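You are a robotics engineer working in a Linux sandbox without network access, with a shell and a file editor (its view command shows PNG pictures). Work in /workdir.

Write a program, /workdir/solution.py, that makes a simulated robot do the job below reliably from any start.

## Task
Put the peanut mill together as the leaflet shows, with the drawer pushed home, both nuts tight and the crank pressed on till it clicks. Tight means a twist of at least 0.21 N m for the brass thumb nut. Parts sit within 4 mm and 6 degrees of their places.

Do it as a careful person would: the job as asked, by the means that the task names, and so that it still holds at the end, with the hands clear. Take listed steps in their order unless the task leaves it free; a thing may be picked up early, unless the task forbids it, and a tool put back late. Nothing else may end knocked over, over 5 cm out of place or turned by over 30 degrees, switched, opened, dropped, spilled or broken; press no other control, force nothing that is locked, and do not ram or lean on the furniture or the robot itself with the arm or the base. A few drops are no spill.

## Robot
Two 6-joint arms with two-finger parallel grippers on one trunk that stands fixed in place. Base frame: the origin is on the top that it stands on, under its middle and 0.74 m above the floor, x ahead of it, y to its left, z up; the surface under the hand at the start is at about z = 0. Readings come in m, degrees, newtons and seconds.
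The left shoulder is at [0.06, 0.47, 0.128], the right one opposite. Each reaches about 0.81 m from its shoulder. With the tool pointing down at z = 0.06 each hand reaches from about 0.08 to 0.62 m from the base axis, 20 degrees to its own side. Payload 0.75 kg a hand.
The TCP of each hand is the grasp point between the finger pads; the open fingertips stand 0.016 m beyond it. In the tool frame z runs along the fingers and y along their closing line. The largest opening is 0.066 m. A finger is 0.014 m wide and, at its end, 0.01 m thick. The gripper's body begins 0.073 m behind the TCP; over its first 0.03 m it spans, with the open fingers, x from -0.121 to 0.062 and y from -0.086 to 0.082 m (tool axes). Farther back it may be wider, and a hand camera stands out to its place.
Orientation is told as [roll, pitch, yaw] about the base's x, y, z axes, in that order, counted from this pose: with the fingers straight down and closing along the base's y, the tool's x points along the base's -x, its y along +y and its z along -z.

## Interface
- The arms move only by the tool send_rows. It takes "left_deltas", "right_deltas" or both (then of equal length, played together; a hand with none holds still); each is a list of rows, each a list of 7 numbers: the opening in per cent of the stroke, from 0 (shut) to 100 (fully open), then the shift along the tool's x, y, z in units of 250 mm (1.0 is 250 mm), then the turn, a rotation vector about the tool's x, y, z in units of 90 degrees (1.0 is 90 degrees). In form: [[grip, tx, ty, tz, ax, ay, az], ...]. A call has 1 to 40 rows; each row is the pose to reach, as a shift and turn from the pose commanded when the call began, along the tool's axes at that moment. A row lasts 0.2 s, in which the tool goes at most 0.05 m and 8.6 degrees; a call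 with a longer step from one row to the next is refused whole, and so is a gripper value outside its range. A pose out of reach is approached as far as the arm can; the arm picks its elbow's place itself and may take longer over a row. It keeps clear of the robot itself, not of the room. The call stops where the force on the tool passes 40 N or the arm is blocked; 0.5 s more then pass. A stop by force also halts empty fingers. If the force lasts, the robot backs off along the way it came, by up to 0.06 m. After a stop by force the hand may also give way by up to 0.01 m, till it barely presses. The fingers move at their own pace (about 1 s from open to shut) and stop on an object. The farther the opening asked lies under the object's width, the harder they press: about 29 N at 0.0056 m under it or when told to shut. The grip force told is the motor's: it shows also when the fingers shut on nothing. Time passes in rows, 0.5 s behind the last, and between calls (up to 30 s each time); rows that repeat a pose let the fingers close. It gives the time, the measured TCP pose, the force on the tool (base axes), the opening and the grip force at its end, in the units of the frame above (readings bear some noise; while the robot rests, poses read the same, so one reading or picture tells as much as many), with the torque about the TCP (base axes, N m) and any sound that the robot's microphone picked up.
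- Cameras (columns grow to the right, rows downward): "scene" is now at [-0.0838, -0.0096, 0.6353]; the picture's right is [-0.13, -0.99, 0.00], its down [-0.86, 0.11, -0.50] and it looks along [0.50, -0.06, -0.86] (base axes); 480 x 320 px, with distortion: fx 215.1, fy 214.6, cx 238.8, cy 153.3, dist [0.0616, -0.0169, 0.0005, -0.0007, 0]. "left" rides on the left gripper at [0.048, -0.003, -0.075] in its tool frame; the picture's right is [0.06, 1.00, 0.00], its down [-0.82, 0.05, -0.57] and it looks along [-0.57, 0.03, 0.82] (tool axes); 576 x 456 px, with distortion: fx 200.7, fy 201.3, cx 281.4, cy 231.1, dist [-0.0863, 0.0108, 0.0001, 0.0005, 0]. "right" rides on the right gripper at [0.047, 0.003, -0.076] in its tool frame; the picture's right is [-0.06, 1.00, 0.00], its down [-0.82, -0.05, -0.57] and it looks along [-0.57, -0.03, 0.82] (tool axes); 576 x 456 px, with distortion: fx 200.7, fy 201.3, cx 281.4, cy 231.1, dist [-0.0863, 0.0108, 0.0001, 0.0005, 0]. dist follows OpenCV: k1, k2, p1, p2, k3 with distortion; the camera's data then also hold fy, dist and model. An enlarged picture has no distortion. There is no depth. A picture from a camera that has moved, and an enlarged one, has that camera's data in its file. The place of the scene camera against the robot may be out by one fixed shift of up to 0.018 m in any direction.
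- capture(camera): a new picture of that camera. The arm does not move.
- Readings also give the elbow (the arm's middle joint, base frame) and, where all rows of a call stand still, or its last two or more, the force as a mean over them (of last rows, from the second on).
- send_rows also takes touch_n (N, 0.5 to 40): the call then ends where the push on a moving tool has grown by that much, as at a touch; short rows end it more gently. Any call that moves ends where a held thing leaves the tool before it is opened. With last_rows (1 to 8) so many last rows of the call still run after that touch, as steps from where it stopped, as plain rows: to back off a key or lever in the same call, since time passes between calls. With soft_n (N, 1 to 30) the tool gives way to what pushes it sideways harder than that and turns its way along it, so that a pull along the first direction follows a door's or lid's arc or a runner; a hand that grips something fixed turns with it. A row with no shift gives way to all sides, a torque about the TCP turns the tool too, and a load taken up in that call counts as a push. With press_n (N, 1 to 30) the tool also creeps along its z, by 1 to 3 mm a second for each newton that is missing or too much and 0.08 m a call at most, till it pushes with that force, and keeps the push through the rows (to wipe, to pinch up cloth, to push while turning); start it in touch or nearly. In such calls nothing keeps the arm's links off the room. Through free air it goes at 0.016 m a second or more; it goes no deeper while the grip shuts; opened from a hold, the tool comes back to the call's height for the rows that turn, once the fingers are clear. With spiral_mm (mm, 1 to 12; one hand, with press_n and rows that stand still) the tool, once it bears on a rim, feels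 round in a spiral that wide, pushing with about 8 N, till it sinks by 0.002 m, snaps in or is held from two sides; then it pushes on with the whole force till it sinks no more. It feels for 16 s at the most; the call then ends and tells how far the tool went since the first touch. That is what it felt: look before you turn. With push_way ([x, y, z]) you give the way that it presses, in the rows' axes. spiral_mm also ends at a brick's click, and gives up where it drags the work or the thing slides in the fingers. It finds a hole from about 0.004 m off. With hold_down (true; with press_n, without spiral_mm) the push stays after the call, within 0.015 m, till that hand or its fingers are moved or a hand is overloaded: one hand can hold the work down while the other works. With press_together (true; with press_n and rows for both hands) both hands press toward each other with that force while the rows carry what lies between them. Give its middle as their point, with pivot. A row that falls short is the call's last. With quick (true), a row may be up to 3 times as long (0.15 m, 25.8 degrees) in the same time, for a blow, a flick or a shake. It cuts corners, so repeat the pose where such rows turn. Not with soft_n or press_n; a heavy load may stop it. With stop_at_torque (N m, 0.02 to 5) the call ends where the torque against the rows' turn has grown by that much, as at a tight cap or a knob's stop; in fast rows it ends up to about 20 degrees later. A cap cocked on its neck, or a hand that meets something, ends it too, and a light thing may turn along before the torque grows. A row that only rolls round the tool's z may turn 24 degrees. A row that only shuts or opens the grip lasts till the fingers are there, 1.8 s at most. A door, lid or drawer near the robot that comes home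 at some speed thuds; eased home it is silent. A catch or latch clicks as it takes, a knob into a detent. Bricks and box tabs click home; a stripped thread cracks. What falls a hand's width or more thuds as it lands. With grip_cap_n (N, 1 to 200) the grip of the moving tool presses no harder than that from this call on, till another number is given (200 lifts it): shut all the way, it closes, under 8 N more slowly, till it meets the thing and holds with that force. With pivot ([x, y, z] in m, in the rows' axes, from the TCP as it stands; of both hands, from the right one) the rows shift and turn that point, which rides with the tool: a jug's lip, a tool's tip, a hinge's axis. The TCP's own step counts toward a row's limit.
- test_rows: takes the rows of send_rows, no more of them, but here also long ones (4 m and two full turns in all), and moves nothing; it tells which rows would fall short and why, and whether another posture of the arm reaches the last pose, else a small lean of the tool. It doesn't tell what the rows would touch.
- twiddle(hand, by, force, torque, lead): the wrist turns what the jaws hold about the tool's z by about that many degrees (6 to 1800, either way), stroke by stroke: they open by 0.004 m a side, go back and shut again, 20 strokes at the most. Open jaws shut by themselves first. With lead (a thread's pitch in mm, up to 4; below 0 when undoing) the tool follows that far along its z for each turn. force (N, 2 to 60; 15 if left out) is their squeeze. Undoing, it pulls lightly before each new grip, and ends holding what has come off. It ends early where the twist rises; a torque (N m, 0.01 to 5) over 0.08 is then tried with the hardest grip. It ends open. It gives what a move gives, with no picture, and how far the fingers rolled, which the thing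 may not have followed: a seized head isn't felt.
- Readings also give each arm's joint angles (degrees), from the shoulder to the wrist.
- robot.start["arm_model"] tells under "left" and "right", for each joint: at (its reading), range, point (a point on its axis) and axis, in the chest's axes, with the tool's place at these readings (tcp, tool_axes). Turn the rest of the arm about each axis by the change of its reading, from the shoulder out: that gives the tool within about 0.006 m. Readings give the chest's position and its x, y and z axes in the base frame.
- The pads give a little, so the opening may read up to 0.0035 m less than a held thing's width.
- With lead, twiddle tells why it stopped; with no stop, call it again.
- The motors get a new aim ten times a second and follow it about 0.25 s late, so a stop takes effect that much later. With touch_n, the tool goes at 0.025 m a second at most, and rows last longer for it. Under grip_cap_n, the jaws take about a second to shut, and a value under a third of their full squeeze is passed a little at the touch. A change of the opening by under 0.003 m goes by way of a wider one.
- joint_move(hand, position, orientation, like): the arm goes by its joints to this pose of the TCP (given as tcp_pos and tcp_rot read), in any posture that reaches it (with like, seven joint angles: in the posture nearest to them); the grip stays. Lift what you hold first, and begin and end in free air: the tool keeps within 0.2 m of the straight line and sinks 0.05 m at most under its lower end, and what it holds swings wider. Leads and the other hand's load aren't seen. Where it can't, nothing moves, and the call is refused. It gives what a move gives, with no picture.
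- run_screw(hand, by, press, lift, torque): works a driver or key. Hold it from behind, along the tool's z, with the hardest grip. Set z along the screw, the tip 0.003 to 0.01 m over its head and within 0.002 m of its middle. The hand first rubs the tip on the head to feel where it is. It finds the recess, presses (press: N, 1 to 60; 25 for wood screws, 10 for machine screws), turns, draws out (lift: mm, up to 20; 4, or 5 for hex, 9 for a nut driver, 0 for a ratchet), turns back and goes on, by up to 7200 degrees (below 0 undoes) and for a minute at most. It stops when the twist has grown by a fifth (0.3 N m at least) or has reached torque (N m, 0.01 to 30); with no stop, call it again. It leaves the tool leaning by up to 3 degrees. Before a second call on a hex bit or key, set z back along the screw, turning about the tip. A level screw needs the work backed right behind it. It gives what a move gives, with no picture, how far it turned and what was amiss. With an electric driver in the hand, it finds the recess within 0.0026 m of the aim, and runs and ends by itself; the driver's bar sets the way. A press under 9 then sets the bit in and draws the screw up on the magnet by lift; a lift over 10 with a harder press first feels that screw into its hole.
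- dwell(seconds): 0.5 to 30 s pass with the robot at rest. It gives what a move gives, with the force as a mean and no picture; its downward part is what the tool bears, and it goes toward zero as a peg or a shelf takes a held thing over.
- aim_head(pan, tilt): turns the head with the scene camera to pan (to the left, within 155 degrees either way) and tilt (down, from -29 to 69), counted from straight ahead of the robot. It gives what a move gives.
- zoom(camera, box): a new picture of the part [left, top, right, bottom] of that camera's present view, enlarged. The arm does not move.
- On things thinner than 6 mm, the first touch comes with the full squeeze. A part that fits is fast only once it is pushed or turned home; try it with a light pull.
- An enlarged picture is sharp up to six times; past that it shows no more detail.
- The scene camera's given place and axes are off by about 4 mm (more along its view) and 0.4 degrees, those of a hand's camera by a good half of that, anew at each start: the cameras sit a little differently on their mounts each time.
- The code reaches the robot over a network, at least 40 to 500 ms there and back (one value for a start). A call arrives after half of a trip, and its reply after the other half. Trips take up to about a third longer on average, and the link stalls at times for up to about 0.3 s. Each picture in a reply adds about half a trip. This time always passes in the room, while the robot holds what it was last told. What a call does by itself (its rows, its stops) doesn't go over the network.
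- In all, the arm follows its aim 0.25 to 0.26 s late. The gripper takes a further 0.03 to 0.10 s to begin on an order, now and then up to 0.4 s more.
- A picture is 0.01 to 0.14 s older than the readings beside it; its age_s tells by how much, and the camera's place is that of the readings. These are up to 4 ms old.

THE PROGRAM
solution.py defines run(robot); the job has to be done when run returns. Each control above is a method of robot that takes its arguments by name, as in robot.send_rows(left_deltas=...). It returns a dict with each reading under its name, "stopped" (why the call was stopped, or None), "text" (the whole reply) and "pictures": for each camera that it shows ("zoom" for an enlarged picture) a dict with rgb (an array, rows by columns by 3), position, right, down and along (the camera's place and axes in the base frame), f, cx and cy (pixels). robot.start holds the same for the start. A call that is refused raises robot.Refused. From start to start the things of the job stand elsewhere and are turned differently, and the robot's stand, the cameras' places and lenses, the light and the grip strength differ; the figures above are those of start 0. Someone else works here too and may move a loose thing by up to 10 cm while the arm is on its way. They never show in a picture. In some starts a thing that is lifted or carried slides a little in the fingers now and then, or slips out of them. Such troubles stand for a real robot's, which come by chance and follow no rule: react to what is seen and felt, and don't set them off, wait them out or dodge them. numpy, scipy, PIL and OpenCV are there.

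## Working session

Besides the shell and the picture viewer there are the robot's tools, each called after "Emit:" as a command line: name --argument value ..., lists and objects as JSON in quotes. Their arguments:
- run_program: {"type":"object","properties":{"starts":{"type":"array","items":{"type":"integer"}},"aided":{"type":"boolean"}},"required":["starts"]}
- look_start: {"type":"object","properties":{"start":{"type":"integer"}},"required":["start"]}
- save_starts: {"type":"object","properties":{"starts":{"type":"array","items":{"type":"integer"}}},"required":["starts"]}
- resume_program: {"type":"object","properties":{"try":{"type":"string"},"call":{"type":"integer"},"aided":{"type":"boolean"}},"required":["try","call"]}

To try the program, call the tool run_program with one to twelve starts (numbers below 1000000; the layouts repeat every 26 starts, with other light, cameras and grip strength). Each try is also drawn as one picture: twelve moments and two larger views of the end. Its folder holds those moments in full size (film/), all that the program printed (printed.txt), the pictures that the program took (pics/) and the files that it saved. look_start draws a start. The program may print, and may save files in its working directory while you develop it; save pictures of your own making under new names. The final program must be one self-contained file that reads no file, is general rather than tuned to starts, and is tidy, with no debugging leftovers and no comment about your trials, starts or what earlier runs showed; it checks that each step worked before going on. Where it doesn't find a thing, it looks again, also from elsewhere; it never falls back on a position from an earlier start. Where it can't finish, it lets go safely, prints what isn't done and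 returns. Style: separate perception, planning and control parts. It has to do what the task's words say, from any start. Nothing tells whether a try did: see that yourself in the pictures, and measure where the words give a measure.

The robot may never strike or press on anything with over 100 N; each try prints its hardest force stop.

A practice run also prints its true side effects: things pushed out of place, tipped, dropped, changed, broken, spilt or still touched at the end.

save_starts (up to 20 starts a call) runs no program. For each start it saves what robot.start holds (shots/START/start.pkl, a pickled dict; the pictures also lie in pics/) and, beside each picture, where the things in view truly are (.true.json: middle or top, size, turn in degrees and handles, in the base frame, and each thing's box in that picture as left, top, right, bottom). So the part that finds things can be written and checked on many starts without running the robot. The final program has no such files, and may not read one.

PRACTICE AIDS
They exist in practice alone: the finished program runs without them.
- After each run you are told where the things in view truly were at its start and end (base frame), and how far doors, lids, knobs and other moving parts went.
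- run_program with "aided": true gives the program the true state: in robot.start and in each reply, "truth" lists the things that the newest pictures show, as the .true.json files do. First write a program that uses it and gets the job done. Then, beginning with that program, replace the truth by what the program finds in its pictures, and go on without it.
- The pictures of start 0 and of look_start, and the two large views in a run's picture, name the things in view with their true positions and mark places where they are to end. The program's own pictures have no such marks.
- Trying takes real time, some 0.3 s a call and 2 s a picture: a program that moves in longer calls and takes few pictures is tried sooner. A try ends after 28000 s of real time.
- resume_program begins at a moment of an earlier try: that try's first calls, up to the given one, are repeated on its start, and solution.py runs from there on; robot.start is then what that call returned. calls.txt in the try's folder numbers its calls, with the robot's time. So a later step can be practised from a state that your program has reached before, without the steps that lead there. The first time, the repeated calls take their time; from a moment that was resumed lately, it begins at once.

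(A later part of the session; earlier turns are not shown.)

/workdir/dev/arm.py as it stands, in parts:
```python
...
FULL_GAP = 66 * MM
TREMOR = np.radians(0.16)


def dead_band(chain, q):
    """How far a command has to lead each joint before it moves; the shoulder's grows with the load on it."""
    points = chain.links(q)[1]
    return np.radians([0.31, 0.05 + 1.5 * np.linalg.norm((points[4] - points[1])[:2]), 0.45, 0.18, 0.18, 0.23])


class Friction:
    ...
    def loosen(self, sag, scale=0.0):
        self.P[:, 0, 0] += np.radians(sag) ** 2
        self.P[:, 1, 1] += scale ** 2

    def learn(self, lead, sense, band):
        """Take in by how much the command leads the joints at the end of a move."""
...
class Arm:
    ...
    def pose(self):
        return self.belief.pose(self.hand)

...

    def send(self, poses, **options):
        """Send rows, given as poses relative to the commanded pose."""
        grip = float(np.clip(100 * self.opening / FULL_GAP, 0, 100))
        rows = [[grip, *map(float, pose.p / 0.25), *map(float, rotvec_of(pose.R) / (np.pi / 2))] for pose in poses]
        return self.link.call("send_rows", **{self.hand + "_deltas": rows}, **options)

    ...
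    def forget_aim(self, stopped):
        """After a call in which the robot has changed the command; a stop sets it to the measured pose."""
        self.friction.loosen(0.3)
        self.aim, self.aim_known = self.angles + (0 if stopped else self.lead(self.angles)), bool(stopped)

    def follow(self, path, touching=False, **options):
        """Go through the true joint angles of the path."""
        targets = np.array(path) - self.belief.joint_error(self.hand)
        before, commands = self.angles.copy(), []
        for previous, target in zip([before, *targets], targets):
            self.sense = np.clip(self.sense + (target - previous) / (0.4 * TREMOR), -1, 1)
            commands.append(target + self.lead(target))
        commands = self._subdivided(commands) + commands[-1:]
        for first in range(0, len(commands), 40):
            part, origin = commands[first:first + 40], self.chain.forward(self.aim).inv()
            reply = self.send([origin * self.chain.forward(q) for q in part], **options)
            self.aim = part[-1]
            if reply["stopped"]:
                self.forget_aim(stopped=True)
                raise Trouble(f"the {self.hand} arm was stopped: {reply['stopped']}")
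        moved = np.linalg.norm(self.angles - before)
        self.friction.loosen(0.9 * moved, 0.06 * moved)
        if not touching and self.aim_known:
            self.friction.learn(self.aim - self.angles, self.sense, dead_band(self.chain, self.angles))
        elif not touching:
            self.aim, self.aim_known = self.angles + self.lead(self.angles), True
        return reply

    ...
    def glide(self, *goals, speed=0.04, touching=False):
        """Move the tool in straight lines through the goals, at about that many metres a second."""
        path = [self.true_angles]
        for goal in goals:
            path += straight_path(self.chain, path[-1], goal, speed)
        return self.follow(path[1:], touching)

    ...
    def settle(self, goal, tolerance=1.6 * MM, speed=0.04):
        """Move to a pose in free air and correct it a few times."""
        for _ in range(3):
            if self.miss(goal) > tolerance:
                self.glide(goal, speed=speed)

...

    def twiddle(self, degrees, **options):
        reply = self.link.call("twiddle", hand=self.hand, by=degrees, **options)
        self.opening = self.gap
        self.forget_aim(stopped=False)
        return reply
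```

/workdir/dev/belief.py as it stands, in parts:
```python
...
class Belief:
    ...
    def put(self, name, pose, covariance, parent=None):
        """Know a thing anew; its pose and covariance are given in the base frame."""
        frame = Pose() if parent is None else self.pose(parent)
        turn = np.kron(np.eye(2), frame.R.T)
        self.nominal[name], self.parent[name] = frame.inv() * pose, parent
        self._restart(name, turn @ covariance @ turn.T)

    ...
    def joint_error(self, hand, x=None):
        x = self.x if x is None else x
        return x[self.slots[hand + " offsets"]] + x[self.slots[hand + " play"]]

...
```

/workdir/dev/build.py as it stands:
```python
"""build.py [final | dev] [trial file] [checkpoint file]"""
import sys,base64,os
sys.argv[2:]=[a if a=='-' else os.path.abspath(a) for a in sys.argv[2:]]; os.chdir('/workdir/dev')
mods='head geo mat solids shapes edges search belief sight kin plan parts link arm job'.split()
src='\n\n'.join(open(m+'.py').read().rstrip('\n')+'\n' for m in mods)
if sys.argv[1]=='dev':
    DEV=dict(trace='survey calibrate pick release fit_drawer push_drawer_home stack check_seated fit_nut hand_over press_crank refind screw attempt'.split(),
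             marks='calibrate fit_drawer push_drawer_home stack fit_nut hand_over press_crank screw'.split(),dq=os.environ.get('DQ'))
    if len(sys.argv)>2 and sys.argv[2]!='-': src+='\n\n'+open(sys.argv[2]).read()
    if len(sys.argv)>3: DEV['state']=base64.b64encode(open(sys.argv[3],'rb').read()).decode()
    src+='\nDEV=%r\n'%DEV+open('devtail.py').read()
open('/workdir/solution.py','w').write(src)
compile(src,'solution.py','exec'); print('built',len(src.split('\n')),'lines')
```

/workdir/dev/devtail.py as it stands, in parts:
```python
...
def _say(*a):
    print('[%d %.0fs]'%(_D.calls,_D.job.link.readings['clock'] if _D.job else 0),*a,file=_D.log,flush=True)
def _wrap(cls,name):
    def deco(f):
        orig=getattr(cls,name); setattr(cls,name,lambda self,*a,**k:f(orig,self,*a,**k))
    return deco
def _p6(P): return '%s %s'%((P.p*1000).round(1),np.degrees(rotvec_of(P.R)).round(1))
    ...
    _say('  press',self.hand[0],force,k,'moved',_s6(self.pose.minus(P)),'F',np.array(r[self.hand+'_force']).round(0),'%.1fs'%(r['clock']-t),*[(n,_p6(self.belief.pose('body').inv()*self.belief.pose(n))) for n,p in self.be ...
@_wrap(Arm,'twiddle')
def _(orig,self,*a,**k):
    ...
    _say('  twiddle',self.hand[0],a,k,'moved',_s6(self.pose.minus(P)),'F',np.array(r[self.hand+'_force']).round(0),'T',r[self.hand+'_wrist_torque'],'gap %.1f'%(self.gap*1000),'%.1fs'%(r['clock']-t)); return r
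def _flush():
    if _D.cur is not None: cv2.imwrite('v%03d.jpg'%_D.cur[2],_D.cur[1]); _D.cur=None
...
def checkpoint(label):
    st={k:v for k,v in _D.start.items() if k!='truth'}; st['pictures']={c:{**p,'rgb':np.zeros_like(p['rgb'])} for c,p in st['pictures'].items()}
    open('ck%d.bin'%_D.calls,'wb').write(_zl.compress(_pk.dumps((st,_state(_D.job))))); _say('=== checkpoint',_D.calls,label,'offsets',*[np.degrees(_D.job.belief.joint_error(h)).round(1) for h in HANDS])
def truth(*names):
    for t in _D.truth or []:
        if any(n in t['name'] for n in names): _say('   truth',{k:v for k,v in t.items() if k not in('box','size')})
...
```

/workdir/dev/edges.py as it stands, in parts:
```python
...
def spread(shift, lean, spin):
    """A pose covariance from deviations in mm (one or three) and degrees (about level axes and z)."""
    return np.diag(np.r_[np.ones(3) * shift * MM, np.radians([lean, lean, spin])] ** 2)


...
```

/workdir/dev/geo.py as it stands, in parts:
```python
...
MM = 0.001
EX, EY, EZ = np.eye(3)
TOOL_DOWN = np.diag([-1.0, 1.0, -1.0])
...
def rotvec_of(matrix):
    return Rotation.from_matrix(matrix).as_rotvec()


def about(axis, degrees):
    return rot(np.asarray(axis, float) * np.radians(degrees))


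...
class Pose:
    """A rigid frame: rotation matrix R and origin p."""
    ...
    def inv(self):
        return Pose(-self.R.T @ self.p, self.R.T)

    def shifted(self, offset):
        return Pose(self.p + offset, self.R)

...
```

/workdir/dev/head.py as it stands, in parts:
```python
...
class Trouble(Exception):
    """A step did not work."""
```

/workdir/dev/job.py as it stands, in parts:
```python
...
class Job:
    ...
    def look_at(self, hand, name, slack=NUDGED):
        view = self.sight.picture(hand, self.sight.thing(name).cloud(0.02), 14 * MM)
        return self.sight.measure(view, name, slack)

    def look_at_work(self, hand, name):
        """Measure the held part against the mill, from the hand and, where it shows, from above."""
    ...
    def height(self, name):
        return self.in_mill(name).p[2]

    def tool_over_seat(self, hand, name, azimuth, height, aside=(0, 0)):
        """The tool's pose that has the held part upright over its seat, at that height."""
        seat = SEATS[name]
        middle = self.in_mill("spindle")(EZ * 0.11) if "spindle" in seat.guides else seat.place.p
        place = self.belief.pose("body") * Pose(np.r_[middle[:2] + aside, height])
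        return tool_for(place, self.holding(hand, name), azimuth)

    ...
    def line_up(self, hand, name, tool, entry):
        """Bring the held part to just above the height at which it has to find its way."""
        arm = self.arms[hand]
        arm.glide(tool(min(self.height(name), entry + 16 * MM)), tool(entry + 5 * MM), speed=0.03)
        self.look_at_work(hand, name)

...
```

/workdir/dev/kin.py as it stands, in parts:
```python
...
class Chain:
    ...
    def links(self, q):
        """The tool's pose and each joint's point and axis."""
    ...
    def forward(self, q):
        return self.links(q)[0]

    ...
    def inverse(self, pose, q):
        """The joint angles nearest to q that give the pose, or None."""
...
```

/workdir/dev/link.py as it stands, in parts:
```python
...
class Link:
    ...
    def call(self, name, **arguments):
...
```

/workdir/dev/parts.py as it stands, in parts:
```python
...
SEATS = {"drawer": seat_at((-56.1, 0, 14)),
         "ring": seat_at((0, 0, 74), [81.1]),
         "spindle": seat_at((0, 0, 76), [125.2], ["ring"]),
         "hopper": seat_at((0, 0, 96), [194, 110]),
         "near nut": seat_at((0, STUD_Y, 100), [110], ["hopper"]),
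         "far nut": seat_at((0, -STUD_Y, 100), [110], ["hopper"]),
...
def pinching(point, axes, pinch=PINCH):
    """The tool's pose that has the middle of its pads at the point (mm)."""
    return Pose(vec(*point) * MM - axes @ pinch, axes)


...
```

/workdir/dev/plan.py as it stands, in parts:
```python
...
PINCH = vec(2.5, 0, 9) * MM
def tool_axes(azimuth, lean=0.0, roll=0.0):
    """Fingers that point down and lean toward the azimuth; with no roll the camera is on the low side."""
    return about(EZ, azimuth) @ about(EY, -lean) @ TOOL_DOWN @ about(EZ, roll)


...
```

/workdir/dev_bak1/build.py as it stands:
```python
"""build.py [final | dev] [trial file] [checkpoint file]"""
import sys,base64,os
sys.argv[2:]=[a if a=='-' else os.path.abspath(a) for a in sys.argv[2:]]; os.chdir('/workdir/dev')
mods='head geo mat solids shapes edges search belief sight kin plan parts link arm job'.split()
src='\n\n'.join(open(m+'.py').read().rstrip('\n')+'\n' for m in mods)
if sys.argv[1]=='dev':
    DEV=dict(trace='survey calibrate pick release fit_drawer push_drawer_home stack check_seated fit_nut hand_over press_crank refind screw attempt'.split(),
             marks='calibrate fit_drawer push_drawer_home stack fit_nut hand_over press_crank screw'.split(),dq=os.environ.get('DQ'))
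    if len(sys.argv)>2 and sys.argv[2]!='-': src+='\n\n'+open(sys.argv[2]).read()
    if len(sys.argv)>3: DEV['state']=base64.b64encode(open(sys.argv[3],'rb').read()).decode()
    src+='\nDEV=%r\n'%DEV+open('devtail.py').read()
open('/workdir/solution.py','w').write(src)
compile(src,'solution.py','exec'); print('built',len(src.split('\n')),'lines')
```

```bash
cd /workdir; ./lg 016 106 999 430
```

```text
[106 312s] move l 289.3 to [103 250 90] err [5 -0.3 -1.2] [0.6 -1 0.2] F [1 1 1] gap 51.5
[107 313s] move l 17.5 to [103 250 72] err [-1 -0.2 1.3] [-0.4 -0.1 -0] F [0 -1 2] gap 51.5
[108 313s] see left near nut OK 0.63/83 0.64/83 moved [-1.1 -0.5 -0] [0 0.1 -0.1] in mill [-100.2 216 3.6] [-0.1 0 -12.9]
[109 317s] move l 19.1 to [102 250 54] err [-0.1 0.7 0.2] [0.1 0 -0] F [0 -1 2] gap 51.5
[110 317s] see left near nut OK 0.60/82 0.63/82 moved [0.1 -0.2 0.1] [0 0 0] in mill [-100.2 215.9 3.6] [-0.1 0 -12.9]
[111 320s] move l 27.2 to [102 250 27] err [0.7 0.3 0.4] [-0.2 -0.2 -0] F [0 -2 2] gap 51.5
[112 322s] grip l 0 gap 27.0 force 31.1
[113 324s] move l 30.0 to [102 251 58] err [0.1 -0.4 -1] [0.2 0.1 0.1] F [0 0 -3] gap 27.0 [-100.2 215.6 32.6] [0.2 0.1 -12.8]
[114 330s] move l 201.1 to [230 141 167] err [-2.6 -0.2 0.1] [0.1 0.8 -0.4] F [-2 4 -3] gap 27.0 [-2.9 82.5 143.2] [-0.7 0.7 -130.4]
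[115 331s] move l 18.3 to [230 141 149] err [1.9 -1 1.1] [-0.1 -0.5 0.2] F [-1 -1 1] gap 27.0 [1.8 80.5 126.1] [0.4 -0.5 -129.8]
[116 331s] see left body OK 0.76/421 moved [1.6 0.7 0.2] [0 -0.1 0.1]
[116 331s] see left hopper OK 0.67/119 0.82/116 moved [0 -0.6 0.4] [0.3 0.2 0.1] in mill [0.7 -0.8 96.9] [0.5 0 0.1]
[116 331s] see left near nut OK 0.80/56 moved [0.6 -0.5 -0.1] [0.3 0.2 -0] in mill [2.1 78.6 125.7] [0.3 0 -129.8]
[117 336s] move l 11.4 to [229 141 139] err [-0.7 0.1 -0.6] [0.1 0.1 -0.4] F [-1 0 2] gap 27.0 [-0.6 82.3 114.4] [0 0.1 -130.4]
[118 336s] see left body OK 0.80/350 moved [-0.1 0 -0.2] [0 0 -0]
[118 336s] see left hopper OK 0.88/92 moved [0 -0.1 0.1] [0 0 0] in mill [0.7 -0.8 96.9] [0.5 0 0.2]
[118 336s] see left near nut OK 0.80/56 moved [0 0 -0.1] [0.2 -0.1 0] in mill [0.4 81.5 114.1] [0.2 0.1 -130.3]
[118 336s] === checkpoint 118 above stud offsets [0.6 0.4 -0.2 -2 -0.6 -4.4] [0.3 0.5 -0.4 -1 -0.2 -1.8]
[119 339s] move l T 10.2 to [229 141 128] err [-1.5 -0.4 4.1] [-0.4 -0.2 0.1] F [-1 1 11] gap 26.1 [-1.5 81.8 108.1] [-0.1 -0.6 -129.9]
[120 339s] see left body OK 0.82/362 moved [0.1 -0.1 0.1] [0 0 -0]
[120 339s] see left hopper OK 0.90/86 moved [0 -0.1 0] [-0.1 0 0] in mill [0.7 -0.9 97] [0.4 0.1 0.2]
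[120 339s] see left near nut OK 0.14/52 0.83/53 moved [0.5 0.9 -0.7] [0.8 -0.2 0] in mill [0.2 81.9 107.4] [0.5 0.1 -129.8]
[121 343s] move l T 6.4 to [229 141 126] err [-1.2 0.5 6.2] [-0.6 -0.3 0] F [-1 2 18] gap 26.1 [-1 82.5 107.2] [-0.2 -0.8 -130]
[122 343s] see left body OK 0.78/364 moved [0.2 -0.2 0.1] [0 0 -0]
[122 343s] see left hopper OK 0.90/87 moved [0 -0.1 0] [-0.1 0 0] in mill [0.7 -0.9 97] [0.4 0.1 0.2]
[122 343s] see left near nut OK 0.85/53 moved [0 0.1 0] [0.4 -0.1 0] in mill [0.1 81.7 107.3] [0.1 -0.5 -129.9]
[123 343s] truth {'name': 'peanut mill body', 'centre': [0.236, 0.06, 0.063], 'yaw': -77.0, 'tilt': 0, 'foot_top_z': [0.0, 0.125]}
[123 343s] truth {'name': 'brass thumb nut', 'centre': [0.095, 0.313, 0.013], 'yaw': -85.0, 'tilt': 0, 'foot_top_z': [0.004, 0.022]}
[123 343s] truth {'name': 'brass thumb nut', 'centre': [0.227, 0.142, 0.117], 'yaw': 167.0, 'tilt': 0, 'foot_top_z': [0.108, 0.126]}
[123 343s] truth {'name': 'peanut mill leaflet', 'centre': [0.453, 0.084, 0.133], 'yaw': -90.0, 'tilt': 0, 'foot_top_z': [0.0, 0.265]}
[123 343s] === checkpoint 123 on stud offsets [0.6 0.4 -0.2 -2 -0.6 -4.4] [0.3 0.5 -0.4 -1 -0.2 -1.8]
[124 351s] twiddle {'hand': 'left', 'by': 60, 'lead': 1.25, 'force': 15, 'torque': 0.3} fingers rolled: 60.0 / strokes: 1 
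[124 351s] twiddle l (60,) {'lead': 1.25, 'force': 15, 'torque': 0.3} moved [-0.4 1.2 -3.5] [0.3 -2.1 -59.8] F [-2 2 10] T [-0.34, -0.05, 0.02] gap 41.0 7.4s
[124 351s] [61.7, 3.4, 0.0, 105.0, 2.8, 70.5, -110.3]
[125 351s] see left near nut OK 0.51/79 0.49/79 moved [-1.1 -0.5 1.3] [0.1 -0.2 -0] in mill [-1.1 81.8 104.9] [0.1 -0.3 0]
[126 351s] truth {'name': 'peanut mill body', 'centre': [0.236, 0.06, 0.063], 'yaw': -77.0, 'tilt': 0, 'foot_top_z': [0.0, 0.125]}
[126 351s] truth {'name': 'brass thumb nut', 'centre': [0.095, 0.313, 0.013], 'yaw': -85.0, 'tilt': 0, 'foot_top_z': [0.004, 0.022]}
[126 351s] truth {'name': 'brass thumb nut', 'centre': [0.227, 0.142, 0.117], 'yaw': 108.0, 'tilt': 0, 'foot_top_z': [0.108, 0.126]}
[126 351s] truth {'name': 'peanut mill leaflet', 'centre': [0.453, 0.084, 0.133], 'yaw': -90.0, 'tilt': 0, 'foot_top_z': [0.0, 0.265]}
[127 425s] twiddle {'hand': 'left', 'by': 100, 'lead': 1.25, 'force': 15, 'torque': 0.3} fingers rolled: 43.0 / strokes: 4 
[127 425s] twiddle l (100,) {'lead': 1.25, 'force': 15, 'torque': 0.3} moved [-4.9 0.5 -11.6] [1.5 -1.1 -64.8] F [-1 1 0] T [0.01, -0.04, 0.24] gap 66.3 74.5s
[127 425s] [62.8, 4.8, 0.0, 105.5, 2.0, 69.9, -173.9]
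[128 425s] see left near nut OK 0.68/77 moved [-1.1 0.7 0.5] [-0.2 -0.2 -0] in mill [-0.8 82.8 105.4] [-0.3 -0.2 0]
[129 425s] truth {'name': 'peanut mill body', 'centre': [0.236, 0.06, 0.063], 'yaw': -77.0, 'tilt': 0, 'foot_top_z': [0.0, 0.125]}
[129 425s] truth {'name': 'brass thumb nut', 'centre': [0.095, 0.313, 0.013], 'yaw': -85.0, 'tilt': 0, 'foot_top_z': [0.004, 0.022]}
[129 425s] truth {'name': 'brass thumb nut', 'centre': [0.227, 0.142, 0.117], 'yaw': 68.0, 'tilt': 0, 'foot_top_z': [0.108, 0.126]}
[129 425s] truth {'name': 'peanut mill leaflet', 'centre': [0.453, 0.084, 0.133], 'yaw': -90.0, 'tilt': 0, 'foot_top_z': [0.0, 0.265]}
[130 495s] twiddle {'hand': 'left', 'by': 200, 'lead': 1.25, 'force': 15, 'torque': 0.3} fingers rolled: 15.0 / strokes: 3 
[130 495s] twiddle l (200,) {'lead': 1.25, 'force': 15, 'torque': 0.3} moved [4.2 1.9 13.6] [1.2 0.6 21.7] F [-1 2 -0] T [-0.06, -0.02, 0.02] gap 66.3 69.7s
[130 495s] [62.0, 5.0, 0.0, 102.5, 2.2, 74.1, -153.0]
[131 495s] see left near nut OK 0.56/79 0.52/79 moved [-1 -0.4 0.5] [0 -0.2 -0] in mill [-0.9 81.9 105.8] [0 -0.2 0]
[132 495s] truth {'name': 'peanut mill body', 'centre': [0.236, 0.06, 0.063], 'yaw': -77.0, 'tilt': 0, 'foot_top_z': [0.0, 0.125]}
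[132 495s] truth {'name': 'brass thumb nut', 'centre': [0.095, 0.313, 0.013], 'yaw': -85.0, 'tilt': 0, 'foot_top_z': [0.004, 0.022]}
[132 495s] truth {'name': 'brass thumb nut', 'centre': [0.227, 0.142, 0.117], 'yaw': 53.0, 'tilt': 0, 'foot_top_z': [0.108, 0.126]}
[132 495s] truth {'name': 'peanut mill leaflet', 'centre': [0.453, 0.084, 0.133], 'yaw': -90.0, 'tilt': 0, 'foot_top_z': [0.0, 0.265]}
[132 495s] === checkpoint 132 end offsets [0.6 0.4 -0.2 -2 -0.6 -4.5] [0.3 0.5 -0.4 -1 -0.2 -1.8]
[132 495s] real time 275
```

```bash
cd /workdir; sed -i 's/def truth(\*names):/def truth(*names):\n    names=[" nut" if n=="nut" else n for n in names]/' dev/devtail.py; cat > /tmp/tr.py <<'EOF'
def trial(robot):
    job=Job(robot); hand='left'; name='near nut'; arm=job.arms[hand]; seat=SEATS[name]
    az=job.belief.pose('body').yaw-90+45
    tool=lambda h,aside=(0,0): job.tool_over_seat(hand,name,az,h,aside)
    arm.glide(tool(0.125),speed=0.08); job.look_at_work(hand,name)
    job.line_up(hand,name,tool,0.110)
    arm.glide(tool(0.114),tool(0.106),speed=0.02,touching=True); job.look_at_work(hand,name)
    checkpoint('on stud')
    for by in (90,180,360,360):
        r=arm.twiddle(by,lead=1.25,force=15,torque=0.3); _say(r['left_joint angles'],'tool in mill',_p6(job.belief.pose('body').inv()*arm.pose*Pose(R=TOOL_DOWN)))
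        job.belief.put(name,job.belief.pose('body')*Pose((0,0.082,job.height(name))),spread(2,2,2),'body')
        job.look_at(hand,name); job.link.call('capture',camera='scene'); truth('thumb')
        arm.settle(job.belief.pose('body')*pinching((0,82,job.height(name)/MM+14.5),tool_axes(-45),PINCH*EZ),speed=0.1)
EOF
DQ= python3 dev/build.py dev /tmp/tr.py runs/016_start1/ck118.bin
```

```text
built 1661 lines
```

Emit:
resume_program --try "016_start1" --call 118 --aided true

```text
start 1: the program ran to its end; ended at 400 s after 15 calls; force stops 0; side effects: none; picture: runs/017_start1/film.png
truly, at the start (base frame, m): peanut mill body middle [0.236, 0.06, 0.063], turned -77.0 degrees; mill drawer middle [0.214, 0.291, 0.027], turned -85.0 degrees; grinding ring middle [0.067, -0.158, 0.015], turned -98.0 degrees; grinding spindle middle [0.144, -0.32, 0.063], turned -98.0 degrees; mill hopper middle [0.255, -0.244, 0.032], turned -98.0 degrees; hopper cover middle [0.16, -0.201, 0.017], turned -98.0 degrees; brass thumb nut middle [0.095, 0.313, 0.013], turned -85.0 degrees; brass thumb nut middle [0.1, 0.249, 0.013], turned -85.0 degrees; mill crank middle [0.06, -0.275, 0.031], turned -98.0 degrees; peanut mill leaflet middle [0.453, 0.084, 0.133], turned -90.0 degrees; mill parts tray middle [0.155, -0.241, 0.017], turned -98.0 degrees; large pastry sheet middle [0.444, -0.42, 0.016]; drawer tray middle [0.182, 0.288, 0.007], turned -85.0 degrees; blue pastry board middle [0.48, -0.42, 0.008], turned -90.0 degrees
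truly, at the end (base frame, m): peanut mill body middle [0.235, 0.06, 0.063], turned -77.0 degrees; mill drawer middle [0.224, 0.055, 0.037], turned -77.0 degrees; grinding ring middle [0.245, 0.061, 0.085], turned -27.0 degrees; grinding spindle middle [0.246, 0.062, 0.135], turned -177.0 degrees; mill hopper middle [0.245, 0.061, 0.124], turned 103.0 degrees; hopper cover middle [0.16, -0.201, 0.017], turned -98.0 degrees; brass thumb nut middle [0.095, 0.313, 0.013], turned -85.0 degrees; brass thumb nut middle [0.227, 0.142, 0.116], turned -54.0 degrees; mill crank middle [0.06, -0.275, 0.031], turned -98.0 degrees; drawer tray middle [0.182, 0.288, 0.007], turned -85.0 degrees; peanut mill leaflet middle [0.453, 0.084, 0.133], turned -90.0 degrees; large pastry sheet middle [0.444, -0.42, 0.016]; mill parts tray middle [0.155, -0.241, 0.017], turned -98.0 degrees; blue pastry board middle [0.48, -0.42, 0.008], turned -90.0 degrees; finished pastry roll middle [0.465, 0.44, 0.014], turned -87.0 degrees; small brown tray middle [0.495, 0.44, 0.011], turned -90.0 degrees
d)
            ~~~~~~~~~~~~~^^^^^^^^^^^^^^^^^^^^^^^^^^^^^^^^^^^
  File "solution.py", line 978, in straight_path
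    raise Trouble("a pose is out of reach")
<run_path>.Trouble: a pose is out of reach
```

```bash
cd /workdir; ./lg 017 106 999 330 | grep -v "0.095, 0.313" | grep -v "body OK\|hopper OK"
```

```text
[119 342s] move l 10.9 to [230 142 149] err [0.2 -1.5 2.7] [-0.6 -0.4 -0.2] F [2 -4 -0] gap 27.1 [0 80.2 127.7] [-0.5 -0.5 -45.2]
[120 342s] see left near nut OK 0.82/57 moved [0 0 -0] [0.1 0.1 0] in mill [0.9 79.4 127.9] [-0.6 -0.6 -45]
[121 346s] move l 13.1 to [230 142 139] err [-1.3 1.1 -3.5] [0.7 0.3 0.3] F [0 0 2] gap 27.1 [-1.1 83.6 111.5] [0.6 0.4 -44.7]
[122 346s] see left near nut OK 0.71/57 moved [0 0 0] [0 0 0] in mill [-0.8 83.5 111.7] [0.6 0.4 -44.6]
[123 349s] move l T 5.8 to [230 142 130] err [-1.3 0.8 1.7] [-0.1 0.1 0.1] F [0 0 11] gap 26.6 [-1.1 83 107.7] [-0.1 0.1 -44.9]
[124 349s] see left near nut OK 0.19/53 0.85/54 moved [1.1 -0.8 -0.4] [0.4 0.7 -0] in mill [0 81.9 107.5] [0.2 0.8 -44.9]
[124 349s] === checkpoint 124 on stud offsets [0.6 0.4 -0.3 -2.1 -0.7 -4.4] [0.3 0.5 -0.4 -1 -0.2 -1.8]
[125 357s] twiddle {'hand': 'left', 'by': 90, 'lead': 1.25, 'force': 15, 'torque': 0.3} fingers rolled: 90.0 / strokes: 2 
[125 357s] twiddle l (90,) {'lead': 1.25, 'force': 15, 'torque': 0.3} moved [1.6 1.3 -3.9] [1.2 0.3 -89.8] F [0 1 2] T [0.05, 0.0, 0.07] gap 41.7 8.6s
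[125 357s] [62.0, 4.2, 0.0, 104.1, 1.8, 72.3, -54.7] tool in mill [1.2 83.9 127.9] [0.4 -0.1 -134.7]
[126 357s] see left near nut OK 0.56/81 0.50/80 moved [0.2 -1.5 1.6] [0.4 0 -0] in mill [-0.1 80.6 105] [0.4 -0.1 0]
[127 357s] truth {'name': 'brass thumb nut', 'centre': [0.227, 0.142, 0.117], 'yaw': 162.0, 'tilt': 0, 'foot_top_z': [0.108, 0.126]}
[128 364s] move l 2.7 to [229 142 129] err [-1.6 -3.7 1.4] [-0.4 -0.1 -0.6] F [-2 2 -1] gap 41.6
[129 365s] move l 4.3 to [229 142 129] err [1.2 0.3 1.2] [-0.3 0 0.2] F [2 -4 2] gap 41.7
[130 366s] move l 1.7 to [229 142 129] err [1 0.5 1.1] [-0.2 -0.2 0.3] F [-1 1 5] gap 41.7
[131 399s] twiddle {'hand': 'left', 'by': 180, 'lead': 1.25, 'force': 15, 'torque': 0.3} fingers rolled: 180.0 / strokes: 4 
[131 399s] twiddle l (180,) {'lead': 1.25, 'force': 15, 'torque': 0.3} moved [-2.4 0 0.6] [0.3 -1.5 165.8] F [2 -4 0] T [0.08, 0.01, 0.03] gap 62.2 32.6s
[131 399s] [62.5, 4.8, 0.0, 102.8, 1.7, 74.0, -158.4] tool in mill [-1.2 82.8 130.2] [0.6 -1.2 121.2]
[132 399s] see left near nut OK 0.64/78 0.63/78 moved [-0.6 -0.8 0.5] [0.1 -0.1 -0] in mill [-0.6 81.5 105.3] [0.1 -0.1 0]
[133 399s] truth {'name': 'brass thumb nut', 'centre': [0.227, 0.142, 0.116], 'yaw': -54.0, 'tilt': 0, 'foot_top_z': [0.107, 0.125]}
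[133 399s] Trouble('a pose is out of reach')
[133 399s] === checkpoint 133 end offsets [0.6 0.4 -0.3 -2.1 -0.7 -4.4] [0.3 0.5 -0.4 -1 -0.2 -1.8]
[133 399s] real time 85
```

```bash
cd /workdir; python3 - <<'EOF'
p='/workdir/dev/arm.py'; s=open(p).read()
a=s.index('    def twiddle(')
s=s[:a]+'''    def roll(self, *steps, pace=22.5):
        """Roll the wrist by each (degrees, opening) of the steps in turn, the fingers moving first.

        Returns the twist (N m) that the tool exerts about its own axis at the end.
        """
        rows, openings, turned = [], [], 0.0
        for degrees, opening in steps:
            angles = np.linspace(turned, turned + degrees, int(np.ceil(abs(degrees) / pace)) + 1)
            rows += [Pose(R=about(EZ, angle)) for angle in (*angles, angles[-1])]
            openings += [opening] * (len(angles) + 1)
            turned, self.opening = angles[-1], opening
        reply = self.send(rows, openings)
        if reply["stopped"]:
            self.forget_aim(stopped=True)
            raise Trouble(f"the {self.hand} arm was stopped: {reply['stopped']}")
        way = np.sign(self.chain.links(self.aim)[2][5] @ self.chain.forward(self.aim).R[:, 2])
        self.aim = self.aim + np.eye(6)[5] * way * np.radians(turned)
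        self.sense[5] = way * np.sign(steps[-1][0])
        return -np.array(reply[self.hand + "_wrist_torque"]) @ self.pose.R[:, 2]
'''
s=s.replace('''    def send(self, poses, **options):
        """Send rows, given as poses relative to the commanded pose."""
        grip = float(np.clip(100 * self.opening / FULL_GAP, 0, 100))
        rows = [[grip, *map(float, pose.p / 0.25), *map(float, rotvec_of(pose.R) / (np.pi / 2))] for pose in poses]
''','''    def send(self, poses, openings=None, **options):
        """Send rows, given as poses relative to the commanded pose."""
        grips = np.clip(100 * np.array(openings or [self.opening] * len(poses)) / FULL_GAP, 0, 100)
        rows = [np.r_[grip, pose.p / 0.25, rotvec_of(pose.R) / (np.pi / 2)].tolist() for grip, pose in zip(grips, poses)]
''')
open(p,'w').write(s)
p='/workdir/dev/devtail.py'; s=open(p).read()
a=s.index("@_wrap(Arm,'twiddle')"); b=s.index("def _flush():")
s=s[:a]+'''@_wrap(Arm,'roll')
def _(orig,self,*a,**k):
    t=self.link.readings['clock']; tw=orig(self,*a,**k); r=self.link.readings
    _say('  roll',self.hand[0],[round(x[0]) for x in a],'twist %.2f'%tw,'lag %.1f'%np.degrees(self.aim-self.angles)[5],'pinch',_p6(self.belief.pose('body').inv()*self.pose*Pose(PINCH*EZ,TOOL_DOWN)),'F',np.array(r[self.hand+'_force']).round(0),'gap %.1f'%(self.gap*1000),r[self.hand+'_grip_force'],'%.1fs'%(r['clock']-t)); return tw
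'''+s[b:]
open(p,'w').write(s)
EOF
cat > /tmp/tr.py <<'EOF'
def trial(robot):
    job=Job(robot); hand='left'; name='near nut'; arm=job.arms[hand]; seat=SEATS[name]
    firm=25.3*MM; loose=35*MM
    arm.roll((90,0.0))
    for k in range(40):
        tw=arm.roll((-90,loose),(90,firm))
        if k%4==3:
            job.link.call('capture',camera='scene'); truth('thumb')
        if tw>0.13: break
        if k%4==3:
            arm.glide(arm.pose.shifted(-1.2*MM*EZ),touching=True)
    job.link.call('capture',camera='scene'); truth('thumb')
    checkpoint('snug')
    arm.roll((-90,loose),(3,0.0))
    for k in range(25):
        arm.roll((3,0.0))
        if k%5==4: job.link.call('capture',camera='scene'); truth('thumb')
EOF
DQ= python3 dev/build.py dev /tmp/tr.py runs/017_start1/ck124.bin
```

```text
built 1679 lines
```

Emit:
resume_program --try "017_start1" --call 124 --aided true

```text
start 1: the program ran to its end; ended at 436 s after 52 calls; force stops 0; side effects: ml hopper is still touched; ml nut1 is still touched; picture: runs/018_start1/film.png
truly, at the start (base frame, m): peanut mill body middle [0.236, 0.06, 0.063], turned -77.0 degrees; mill drawer middle [0.214, 0.291, 0.027], turned -85.0 degrees; grinding ring middle [0.067, -0.158, 0.015], turned -98.0 degrees; grinding spindle middle [0.144, -0.32, 0.063], turned -98.0 degrees; mill hopper middle [0.255, -0.244, 0.032], turned -98.0 degrees; hopper cover middle [0.16, -0.201, 0.017], turned -98.0 degrees; brass thumb nut middle [0.095, 0.313, 0.013], turned -85.0 degrees; brass thumb nut middle [0.1, 0.249, 0.013], turned -85.0 degrees; mill crank middle [0.06, -0.275, 0.031], turned -98.0 degrees; peanut mill leaflet middle [0.453, 0.084, 0.133], turned -90.0 degrees; mill parts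 tray middle [0.155, -0.241, 0.017], turned -98.0 degrees; large pastry sheet middle [0.444, -0.42, 0.016]; drawer tray middle [0.182, 0.288, 0.007], turned -85.0 degrees; blue pastry board middle [0.48, -0.42, 0.008], turned -90.0 degrees
truly, at the end (base frame, m): peanut mill body middle [0.236, 0.06, 0.063], turned -77.0 degrees; mill drawer middle [0.224, 0.055, 0.037], turned -77.0 degrees; grinding ring middle [0.245, 0.061, 0.085], turned -29.0 degrees; grinding spindle middle [0.246, 0.062, 0.135], turned -177.0 degrees; mill hopper middle [0.244, 0.062, 0.123], turned 103.0 degrees; hopper cover middle [0.16, -0.201, 0.017], turned -98.0 degrees; brass thumb nut middle [0.095, 0.313, 0.013], turned -85.0 degrees; brass thumb nut middle [0.227, 0.142, 0.113], turned 37.0 degrees; mill crank middle [0.06, -0.275, 0.031], turned -98.0 degrees; drawer tray middle [0.182, 0.288, 0.007], turned -85.0 degrees; peanut mill leaflet middle [0.453, 0.084, 0.133], turned -90.0 degrees; large pastry sheet middle [0.444, -0.42, 0.016]; mill parts tray middle [0.155, -0.241, 0.017], turned -98.0 degrees; blue pastry board middle [0.48, -0.42, 0.008], turned -90.0 degrees; finished pastry roll middle [0.465, 0.44, 0.014], turned -87.0 degrees; small brown tray middle [0.495, 0.44, 0.011], turned -90.0 degrees
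```

```bash
cd /workdir; ./lg 018 106 999 170 | grep -v "0.095, 0.313" | grep -v "body OK\|hopper OK" | sed "s/'name': 'brass thumb nut', //"
```

```text
[125 351s] roll l [90] twist 0.12 lag -0.9 pinch [0.5 83.1 122.1] [0.3 -1 -134.5] F [-1 1 10] gap 26.6 30.5 1.8s
[126 355s] roll l [-90, 90] twist 0.05 lag -0.5 pinch [0.1 82.5 117.7] [0.3 -0.4 -134.8] F [1 -2 -0] gap 26.6 8.8 4.1s
[127 358s] roll l [-90, 90] twist 0.09 lag -1.2 pinch [0.5 82.9 117.5] [0.6 -0.4 -134.3] F [1 0 0] gap 26.6 9.1 3.7s
[128 362s] roll l [-90, 90] twist 0.08 lag -1.1 pinch [0.8 83.2 117.4] [0.6 -0.3 -134.3] F [1 -1 0] gap 26.6 9.2 3.8s
[129 366s] roll l [-90, 90] twist 0.10 lag -0.7 pinch [0.2 82.7 116.3] [0.2 -0.4 -134.6] F [1 -2 -0] gap 26.6 9.1 3.8s
[130 366s] truth {'centre': [0.227, 0.142, 0.116], 'yaw': 164.0, 'tilt': 0, 'foot_top_z': [0.107, 0.125]}
[131 367s] move l T 1.2 to [229 142 124] err [0.1 0 1] [-0.1 0 -0.1] F [0 -2 9] gap 26.6 [-0.4 82.2 100.8] [2 0.6 -134.7]
[132 371s] roll l [-90, 90] twist 0.07 lag -1.2 pinch [0.9 83.5 111] [0.3 -0.3 -134] F [0 -4 -0] gap 26.6 9.0 3.8s
[133 375s] roll l [-90, 90] twist 0.09 lag -0.8 pinch [1.3 83.9 110.8] [0.2 -0.1 -134.3] F [1 -3 1] gap 26.6 9.1 3.7s
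[134 379s] roll l [-90, 90] twist 0.07 lag -0.8 pinch [1.4 84 110.8] [0.3 -0.1 -134.3] F [1 -3 1] gap 26.6 9.2 3.8s
[135 382s] roll l [-90, 90] twist 0.09 lag -1.0 pinch [0.9 83.5 110.7] [0.3 -0.1 -134.2] F [1 -2 -0] gap 26.6 8.9 3.8s
[136 382s] truth {'centre': [0.227, 0.142, 0.115], 'yaw': 165.0, 'tilt': 0, 'foot_top_z': [0.106, 0.124]}
[137 384s] move l T 1.2 to [230 143 119] err [0 -0.1 1.1] [-0.2 0.1 -0.2] F [1 -2 8] gap 26.6 [0.1 82.9 95.3] [1.9 0.9 -134.3]
[138 387s] roll l [-90, 90] twist 0.09 lag -1.0 pinch [2.2 84.5 108] [0.6 0 -133.8] F [0 0 2] gap 26.6 8.6 3.7s
[139 391s] roll l [-90, 90] twist 0.07 lag -0.8 pinch [0.8 83.5 107.6] [0.1 -0.2 -133.9] F [1 -3 3] gap 26.6 9.1 3.6s
[140 394s] roll l [-90, 90] twist 0.07 lag -0.9 pinch [0.6 83.3 107.6] [0 -0.3 -133.8] F [0 -4 4] gap 26.6 8.8 3.5s
[141 398s] roll l [-90, 90] twist 0.05 lag -1.1 pinch [1.6 84.5 108] [0.3 -0.1 -133.6] F [1 -3 2] gap 27.3 9.3 3.5s
[142 398s] truth {'centre': [0.227, 0.142, 0.113], 'yaw': 171.0, 'tilt': 0, 'foot_top_z': [0.104, 0.122]}
[143 399s] move l T 1.2 to [230 144 116] err [0 -0.1 1.2] [-0.1 0.2 -0] F [0 -3 8] gap 27.3 [0.7 84 92.6] [1.9 1 -133.5]
[144 403s] roll l [-90, 90] twist 0.22 lag -1.3 pinch [1.8 84.8 108.1] [-0.1 -0.7 -132.7] F [0 -1 4] gap 26.7 8.7 3.6s
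[145 403s] truth {'centre': [0.227, 0.142, 0.113], 'yaw': 105.0, 'tilt': 0, 'foot_top_z': [0.104, 0.122]}
[145 403s] === checkpoint 145 snug offsets [0.6 0.4 -0.3 -2.1 -0.7 -4.4] [0.3 0.5 -0.4 -1 -0.2 -1.8]
[146 406s] roll l [-90, 3] twist 0.18 lag -1.2 pinch [-3.8 86.1 107.6] [0 0.3 -46.2] F [-3 1 10] gap 26.8 31.6 3.0s
[147 407s] roll l [3] twist 0.18 lag -1.4 pinch [-3.7 86.3 107.6] [-0.1 0.3 -49] F [-6 4 9] gap 26.8 31.2 1.2s
[148 408s] roll l [3] twist 0.22 lag -1.5 pinch [-3.4 86.4 107.6] [-0.1 0.3 -51.9] F [-5 2 11] gap 26.8 31.0 1.2s
[149 409s] roll l [3] twist 0.22 lag -1.2 pinch [-3.1 86.6 107.6] [-0.1 0.4 -55.1] F [-4 0 10] gap 26.8 31.2 1.1s
[150 410s] roll l [3] twist 0.14 lag -0.9 pinch [-2.8 86.7 107.6] [-0.1 0.4 -58.3] F [-6 2 8] gap 26.8 31.0 1.2s
[151 412s] roll l [3] twist 0.11 lag -1.0 pinch [-2.6 86.9 107.6] [0 0.3 -61.2] F [-4 3 6] gap 26.8 31.6 1.3s
[152 412s] truth {'centre': [0.227, 0.142, 0.113], 'yaw': 97.0, 'tilt': 0, 'foot_top_z': [0.104, 0.122]}
[153 413s] roll l [3] twist 0.19 lag -1.1 pinch [-2.4 86.8 107.7] [-0.1 0.3 -64.1] F [-3 2 9] gap 26.8 31.1 1.2s
[154 414s] roll l [3] twist 0.04 lag -0.4 pinch [-2.1 87 107.7] [-0.1 0.4 -67.7] F [-4 5 12] gap 26.8 31.3 1.2s
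[155 415s] roll l [3] twist 0.21 lag -1.0 pinch [-1.9 87 107.7] [0 0.3 -70.1] F [-4 5 11] gap 26.8 30.5 1.3s
[156 416s] roll l [3] twist 0.05 lag -0.9 pinch [-1.5 87.1 107.7] [0.1 0.4 -73.2] F [-4 4 4] gap 26.8 31.3 1.1s
[157 418s] roll l [3] twist 0.11 lag -1.1 pinch [-1.3 87.1 107.7] [0.1 0.4 -76] F [-4 3 8] gap 26.8 31.5 1.3s
[158 418s] truth {'centre': [0.227, 0.142, 0.113], 'yaw': 82.0, 'tilt': 0, 'foot_top_z': [0.104, 0.122]}
[159 419s] roll l [3] twist 0.10 lag -0.9 pinch [-1 87.3 107.7] [0.1 0.4 -79.2] F [-3 3 6] gap 26.8 31.4 1.2s
[160 420s] roll l [3] twist 0.13 lag -1.0 pinch [-0.9 87.3 107.8] [0.1 0.4 -82.1] F [-4 5 11] gap 26.8 30.6 1.2s
[161 421s] roll l [3] twist 0.09 lag -0.7 pinch [-0.7 87.3 107.7] [0.2 0.4 -85.4] F [-3 2 5] gap 26.8 31.5 1.1s
[162 423s] roll l [3] twist 0.04 lag -0.9 pinch [-0.4 87.4 107.7] [0.1 0.4 -88.1] F [-4 6 14] gap 26.8 31.0 1.4s
[163 424s] roll l [3] twist 0.10 lag -0.7 pinch [-0.1 87.5 107.8] [0.1 0.3 -91.3] F [-4 4 7] gap 26.8 31.6 1.2s
[164 424s] truth {'centre': [0.227, 0.142, 0.113], 'yaw': 67.0, 'tilt': 0, 'foot_top_z': [0.104, 0.122]}
[165 425s] roll l [3] twist 0.14 lag -1.0 pinch [0.1 87.5 107.8] [0.2 0.4 -94] F [-5 4 5] gap 26.8 31.6 1.2s
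[166 426s] roll l [3] twist 0.08 lag -0.8 pinch [0.4 87.4 107.8] [0.3 0.5 -97.2] F [-4 6 5] gap 26.8 31.2 1.2s
[167 427s] roll l [3] twist 0.06 lag -0.8 pinch [0.7 87.1 107.9] [0.2 0.4 -100.2] F [-4 3 10] gap 26.8 30.4 1.1s
[168 429s] roll l [3] twist 0.13 lag -0.5 pinch [1 87.2 107.9] [0.1 0.4 -103.4] F [-3 5 13] gap 26.8 31.1 1.2s
[169 430s] roll l [3] twist 0.09 lag -0.9 pinch [1.2 87.1 107.9] [0.2 0.3 -106] F [-5 3 6] gap 26.8 30.9 1.2s
[170 430s] truth {'centre': [0.227, 0.142, 0.113], 'yaw': 52.0, 'tilt': 0, 'foot_top_z': [0.104, 0.122]}
[171 431s] roll l [3] twist 0.09 lag -1.0 pinch [1.4 87.2 107.4] [0.2 0.3 -109] F [-3 3 4] gap 26.8 31.4 1.2s
[172 432s] roll l [3] twist 0.12 lag -1.2 pinch [1.6 87.1 107.4] [0.3 0.2 -111.9] F [-2 2 6] gap 26.8 31.5 1.2s
[173 433s] roll l [3] twist 0.07 lag -1.1 pinch [1.9 87.1 107.4] [0.3 0.3 -114.9] F [-1 1 3] gap 26.8 30.7 1.1s
[174 434s] roll l [3] twist 0.06 lag -1.2 pinch [2.1 86.9 107.8] [0.3 0 -117.9] F [-1 2 9] gap 26.8 30.9 1.2s
[175 436s] roll l [3] twist 0.17 lag -1.5 pinch [2.4 86.8 107.8] [0.3 0 -120.6] F [0 0 7] gap 26.8 30.9 1.1s
[176 436s] truth {'centre': [0.227, 0.142, 0.113], 'yaw': 37.0, 'tilt': 0, 'foot_top_z': [0.104, 0.122]}
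[176 436s] === checkpoint 176 end offsets [0.6 0.4 -0.3 -2.1 -0.7 -4.4] [0.3 0.5 -0.4 -1 -0.2 -1.8]
[176 436s] real time 230
```

```bash
cd /workdir; python3 - <<'EOF'
p='/workdir/dev/arm.py'; s=open(p).read()
a=s.index('    def roll(')
s=s[:a]+'''    def roll(self, pose, *steps):
        """Aim at the pose and roll the wrist by each (degrees, opening) of the steps, the fingers moving first.

        Rolling shakes the other joints' friction loose, so their commands get no lead. Returns by how many
        degrees the wrist is held back at the end.
        """
        q = self.chain.inverse(pose, self.true_angles)
        if q is None:
            raise Trouble("a pose is out of reach")
        self.sense = np.zeros(6)
        start = np.r_[(q - self.belief.joint_error(self.hand) + self.lead(q))[:5], self.aim[5]]
        shift = self.chain.forward(self.aim).inv() * self.chain.forward(start)
        rows, openings, turned = [Pose()], [steps[0][1]], 0.0
        for degrees, self.opening in steps:
            angles = np.linspace(turned, turned + degrees, int(np.ceil(abs(degrees) / ROLL_STEP)) + 1)
            rows += [shift * Pose(R=about(EZ, angle)) for angle in (*angles, angles[-1])]
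            openings += [self.opening] * (len(angles) + 1)
            turned = angles[-1]
        reply = self.send(rows, openings)
        way = np.sign(self.chain.links(start)[2][5] @ self.chain.forward(start).R[:, 2])
        self.aim = start + np.eye(6)[5] * way * np.radians(turned)
        self.check(reply)
        lead = self.aim - self.angles
        self.friction.loosen(0.1)
        self.friction.learn(np.r_[lead[:5], self.friction.sag[5]], self.sense, dead_band(self.chain, q))
        return way * np.degrees(lead[5] - self.friction.sag[5])
'''
s=s.replace('''            if reply["stopped"]:
                self.forget_aim(stopped=True)
                raise Trouble(f"the {self.hand} arm was stopped: {reply['stopped']}")
        moved''','''            self.check(reply)
        moved''')
s=s.replace('''    def follow(self, path''','''    def check(self, reply):
        if reply["stopped"]:
            self.forget_aim(stopped=True)
            raise Trouble(f"the {self.hand} arm was stopped: {reply['stopped']}")

    def follow(self, path''')
s=s.replace("TREMOR = np.radians(0.16)\n","TREMOR = np.radians(0.16)\nROLL_STEP = 23.0\n")
open(p,'w').write(s)
p='/workdir/dev/devtail.py'; s=open(p).read()
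s=s.replace("[round(x[0]) for x in a],'twist %.2f'%tw,'lag %.1f'%np.degrees(self.aim-self.angles)[5],","[round(x[0]) for x in a[1:]],'lag %.1f'%tw,'twist %.2f'%(-np.array(r[self.hand+'_wrist_torque'])@self.pose.R[:,2]),")
open(p,'w').write(s)
EOF
cat > /tmp/tr.py <<'EOF'
def trial(robot):
    job=Job(robot); hand='left'; name='near nut'; arm=job.arms[hand]; seat=SEATS[name]
    firm=24.5*MM; loose=35*MM
    def tool(h): return job.belief.pose('body')*pinching((0,82,h+15),tool_axes(-135),PINCH*EZ)
    h=107.5
    arm.roll(tool(h-1),(90,0.0))
    for k in range(32):
        h=max(100,h-1.25/4)
        lag=arm.roll(tool(h),(-90,loose),(90,firm))
        if k%8==7:
            job.link.call('capture',camera='scene'); truth('thumb')
        if lag>2.2: break
    job.link.call('capture',camera='scene'); truth('thumb')
    checkpoint('snug')
    arm.roll(tool(h),(-80,loose),(1,0.0))
    for k in range(16):
        arm.roll(tool(h),(1 if k<8 else 3,0.0))
        if k%8==7: job.link.call('capture',camera='scene'); truth('thumb')
    arm.roll(tool(h),(40,0.0)); job.link.call('capture',camera='scene'); truth('thumb')
EOF
DQ= python3 dev/build.py dev /tmp/tr.py runs/017_start1/ck124.bin
```

```text
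built 1692 lines
```

Emit:
resume_program --try "017_start1" --call 124 --aided true

```text
start 1: the program ran to its end; ended at 512 s after 59 calls; force stops 0; side effects: ml nut1 is still touched; picture: runs/019_start1/film.png
truly, at the start (base frame, m): peanut mill body middle [0.236, 0.06, 0.063], turned -77.0 degrees; mill drawer middle [0.214, 0.291, 0.027], turned -85.0 degrees; grinding ring middle [0.067, -0.158, 0.015], turned -98.0 degrees; grinding spindle middle [0.144, -0.32, 0.063], turned -98.0 degrees; mill hopper middle [0.255, -0.244, 0.032], turned -98.0 degrees; hopper cover middle [0.16, -0.201, 0.017], turned -98.0 degrees; brass thumb nut middle [0.095, 0.313, 0.013], turned -85.0 degrees; brass thumb nut middle [0.1, 0.249, 0.013], turned -85.0 degrees; mill crank middle [0.06, -0.275, 0.031], turned -98.0 degrees; peanut mill leaflet middle [0.453, 0.084, 0.133], turned -90.0 degrees; mill parts tray middle [0.155, -0.241, 0.017], turned -98.0 degrees; large pastry sheet middle [0.444, -0.42, 0.016]; drawer tray middle [0.182, 0.288, 0.007], turned -85.0 degrees; blue pastry board middle [0.48, -0.42, 0.008], turned -90.0 degrees
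truly, at the end (base frame, m): peanut mill body middle [0.236, 0.06, 0.063], turned -77.0 degrees; mill drawer middle [0.224, 0.055, 0.037], turned -77.0 degrees; grinding ring middle [0.245, 0.061, 0.085], turned -27.0 degrees; grinding spindle middle [0.246, 0.062, 0.135], turned -177.0 degrees; mill hopper middle [0.247, 0.061, 0.124], turned 103.0 degrees; hopper cover middle [0.16, -0.201, 0.017], turned -98.0 degrees; brass thumb nut middle [0.095, 0.313, 0.013], turned -85.0 degrees; brass thumb nut middle [0.227, 0.142, 0.11], turned -135.0 degrees; mill crank middle [0.06, -0.275, 0.031], turned -98.0 degrees; drawer tray middle [0.182, 0.288, 0.007], turned -85.0 degrees; peanut mill leaflet middle [0.453, 0.084, 0.133], turned -90.0 degrees; large pastry sheet middle [0.444, -0.42, 0.016]; mill parts tray middle [0.155, -0.241, 0.017], turned -98.0 degrees; blue pastry board middle [0.48, -0.42, 0.008], turned -90.0 degrees; finished pastry roll middle [0.465, 0.44, 0.014], turned -87.0 degrees; small brown tray middle [0.495, 0.44, 0.011], turned -90.0 degrees
```

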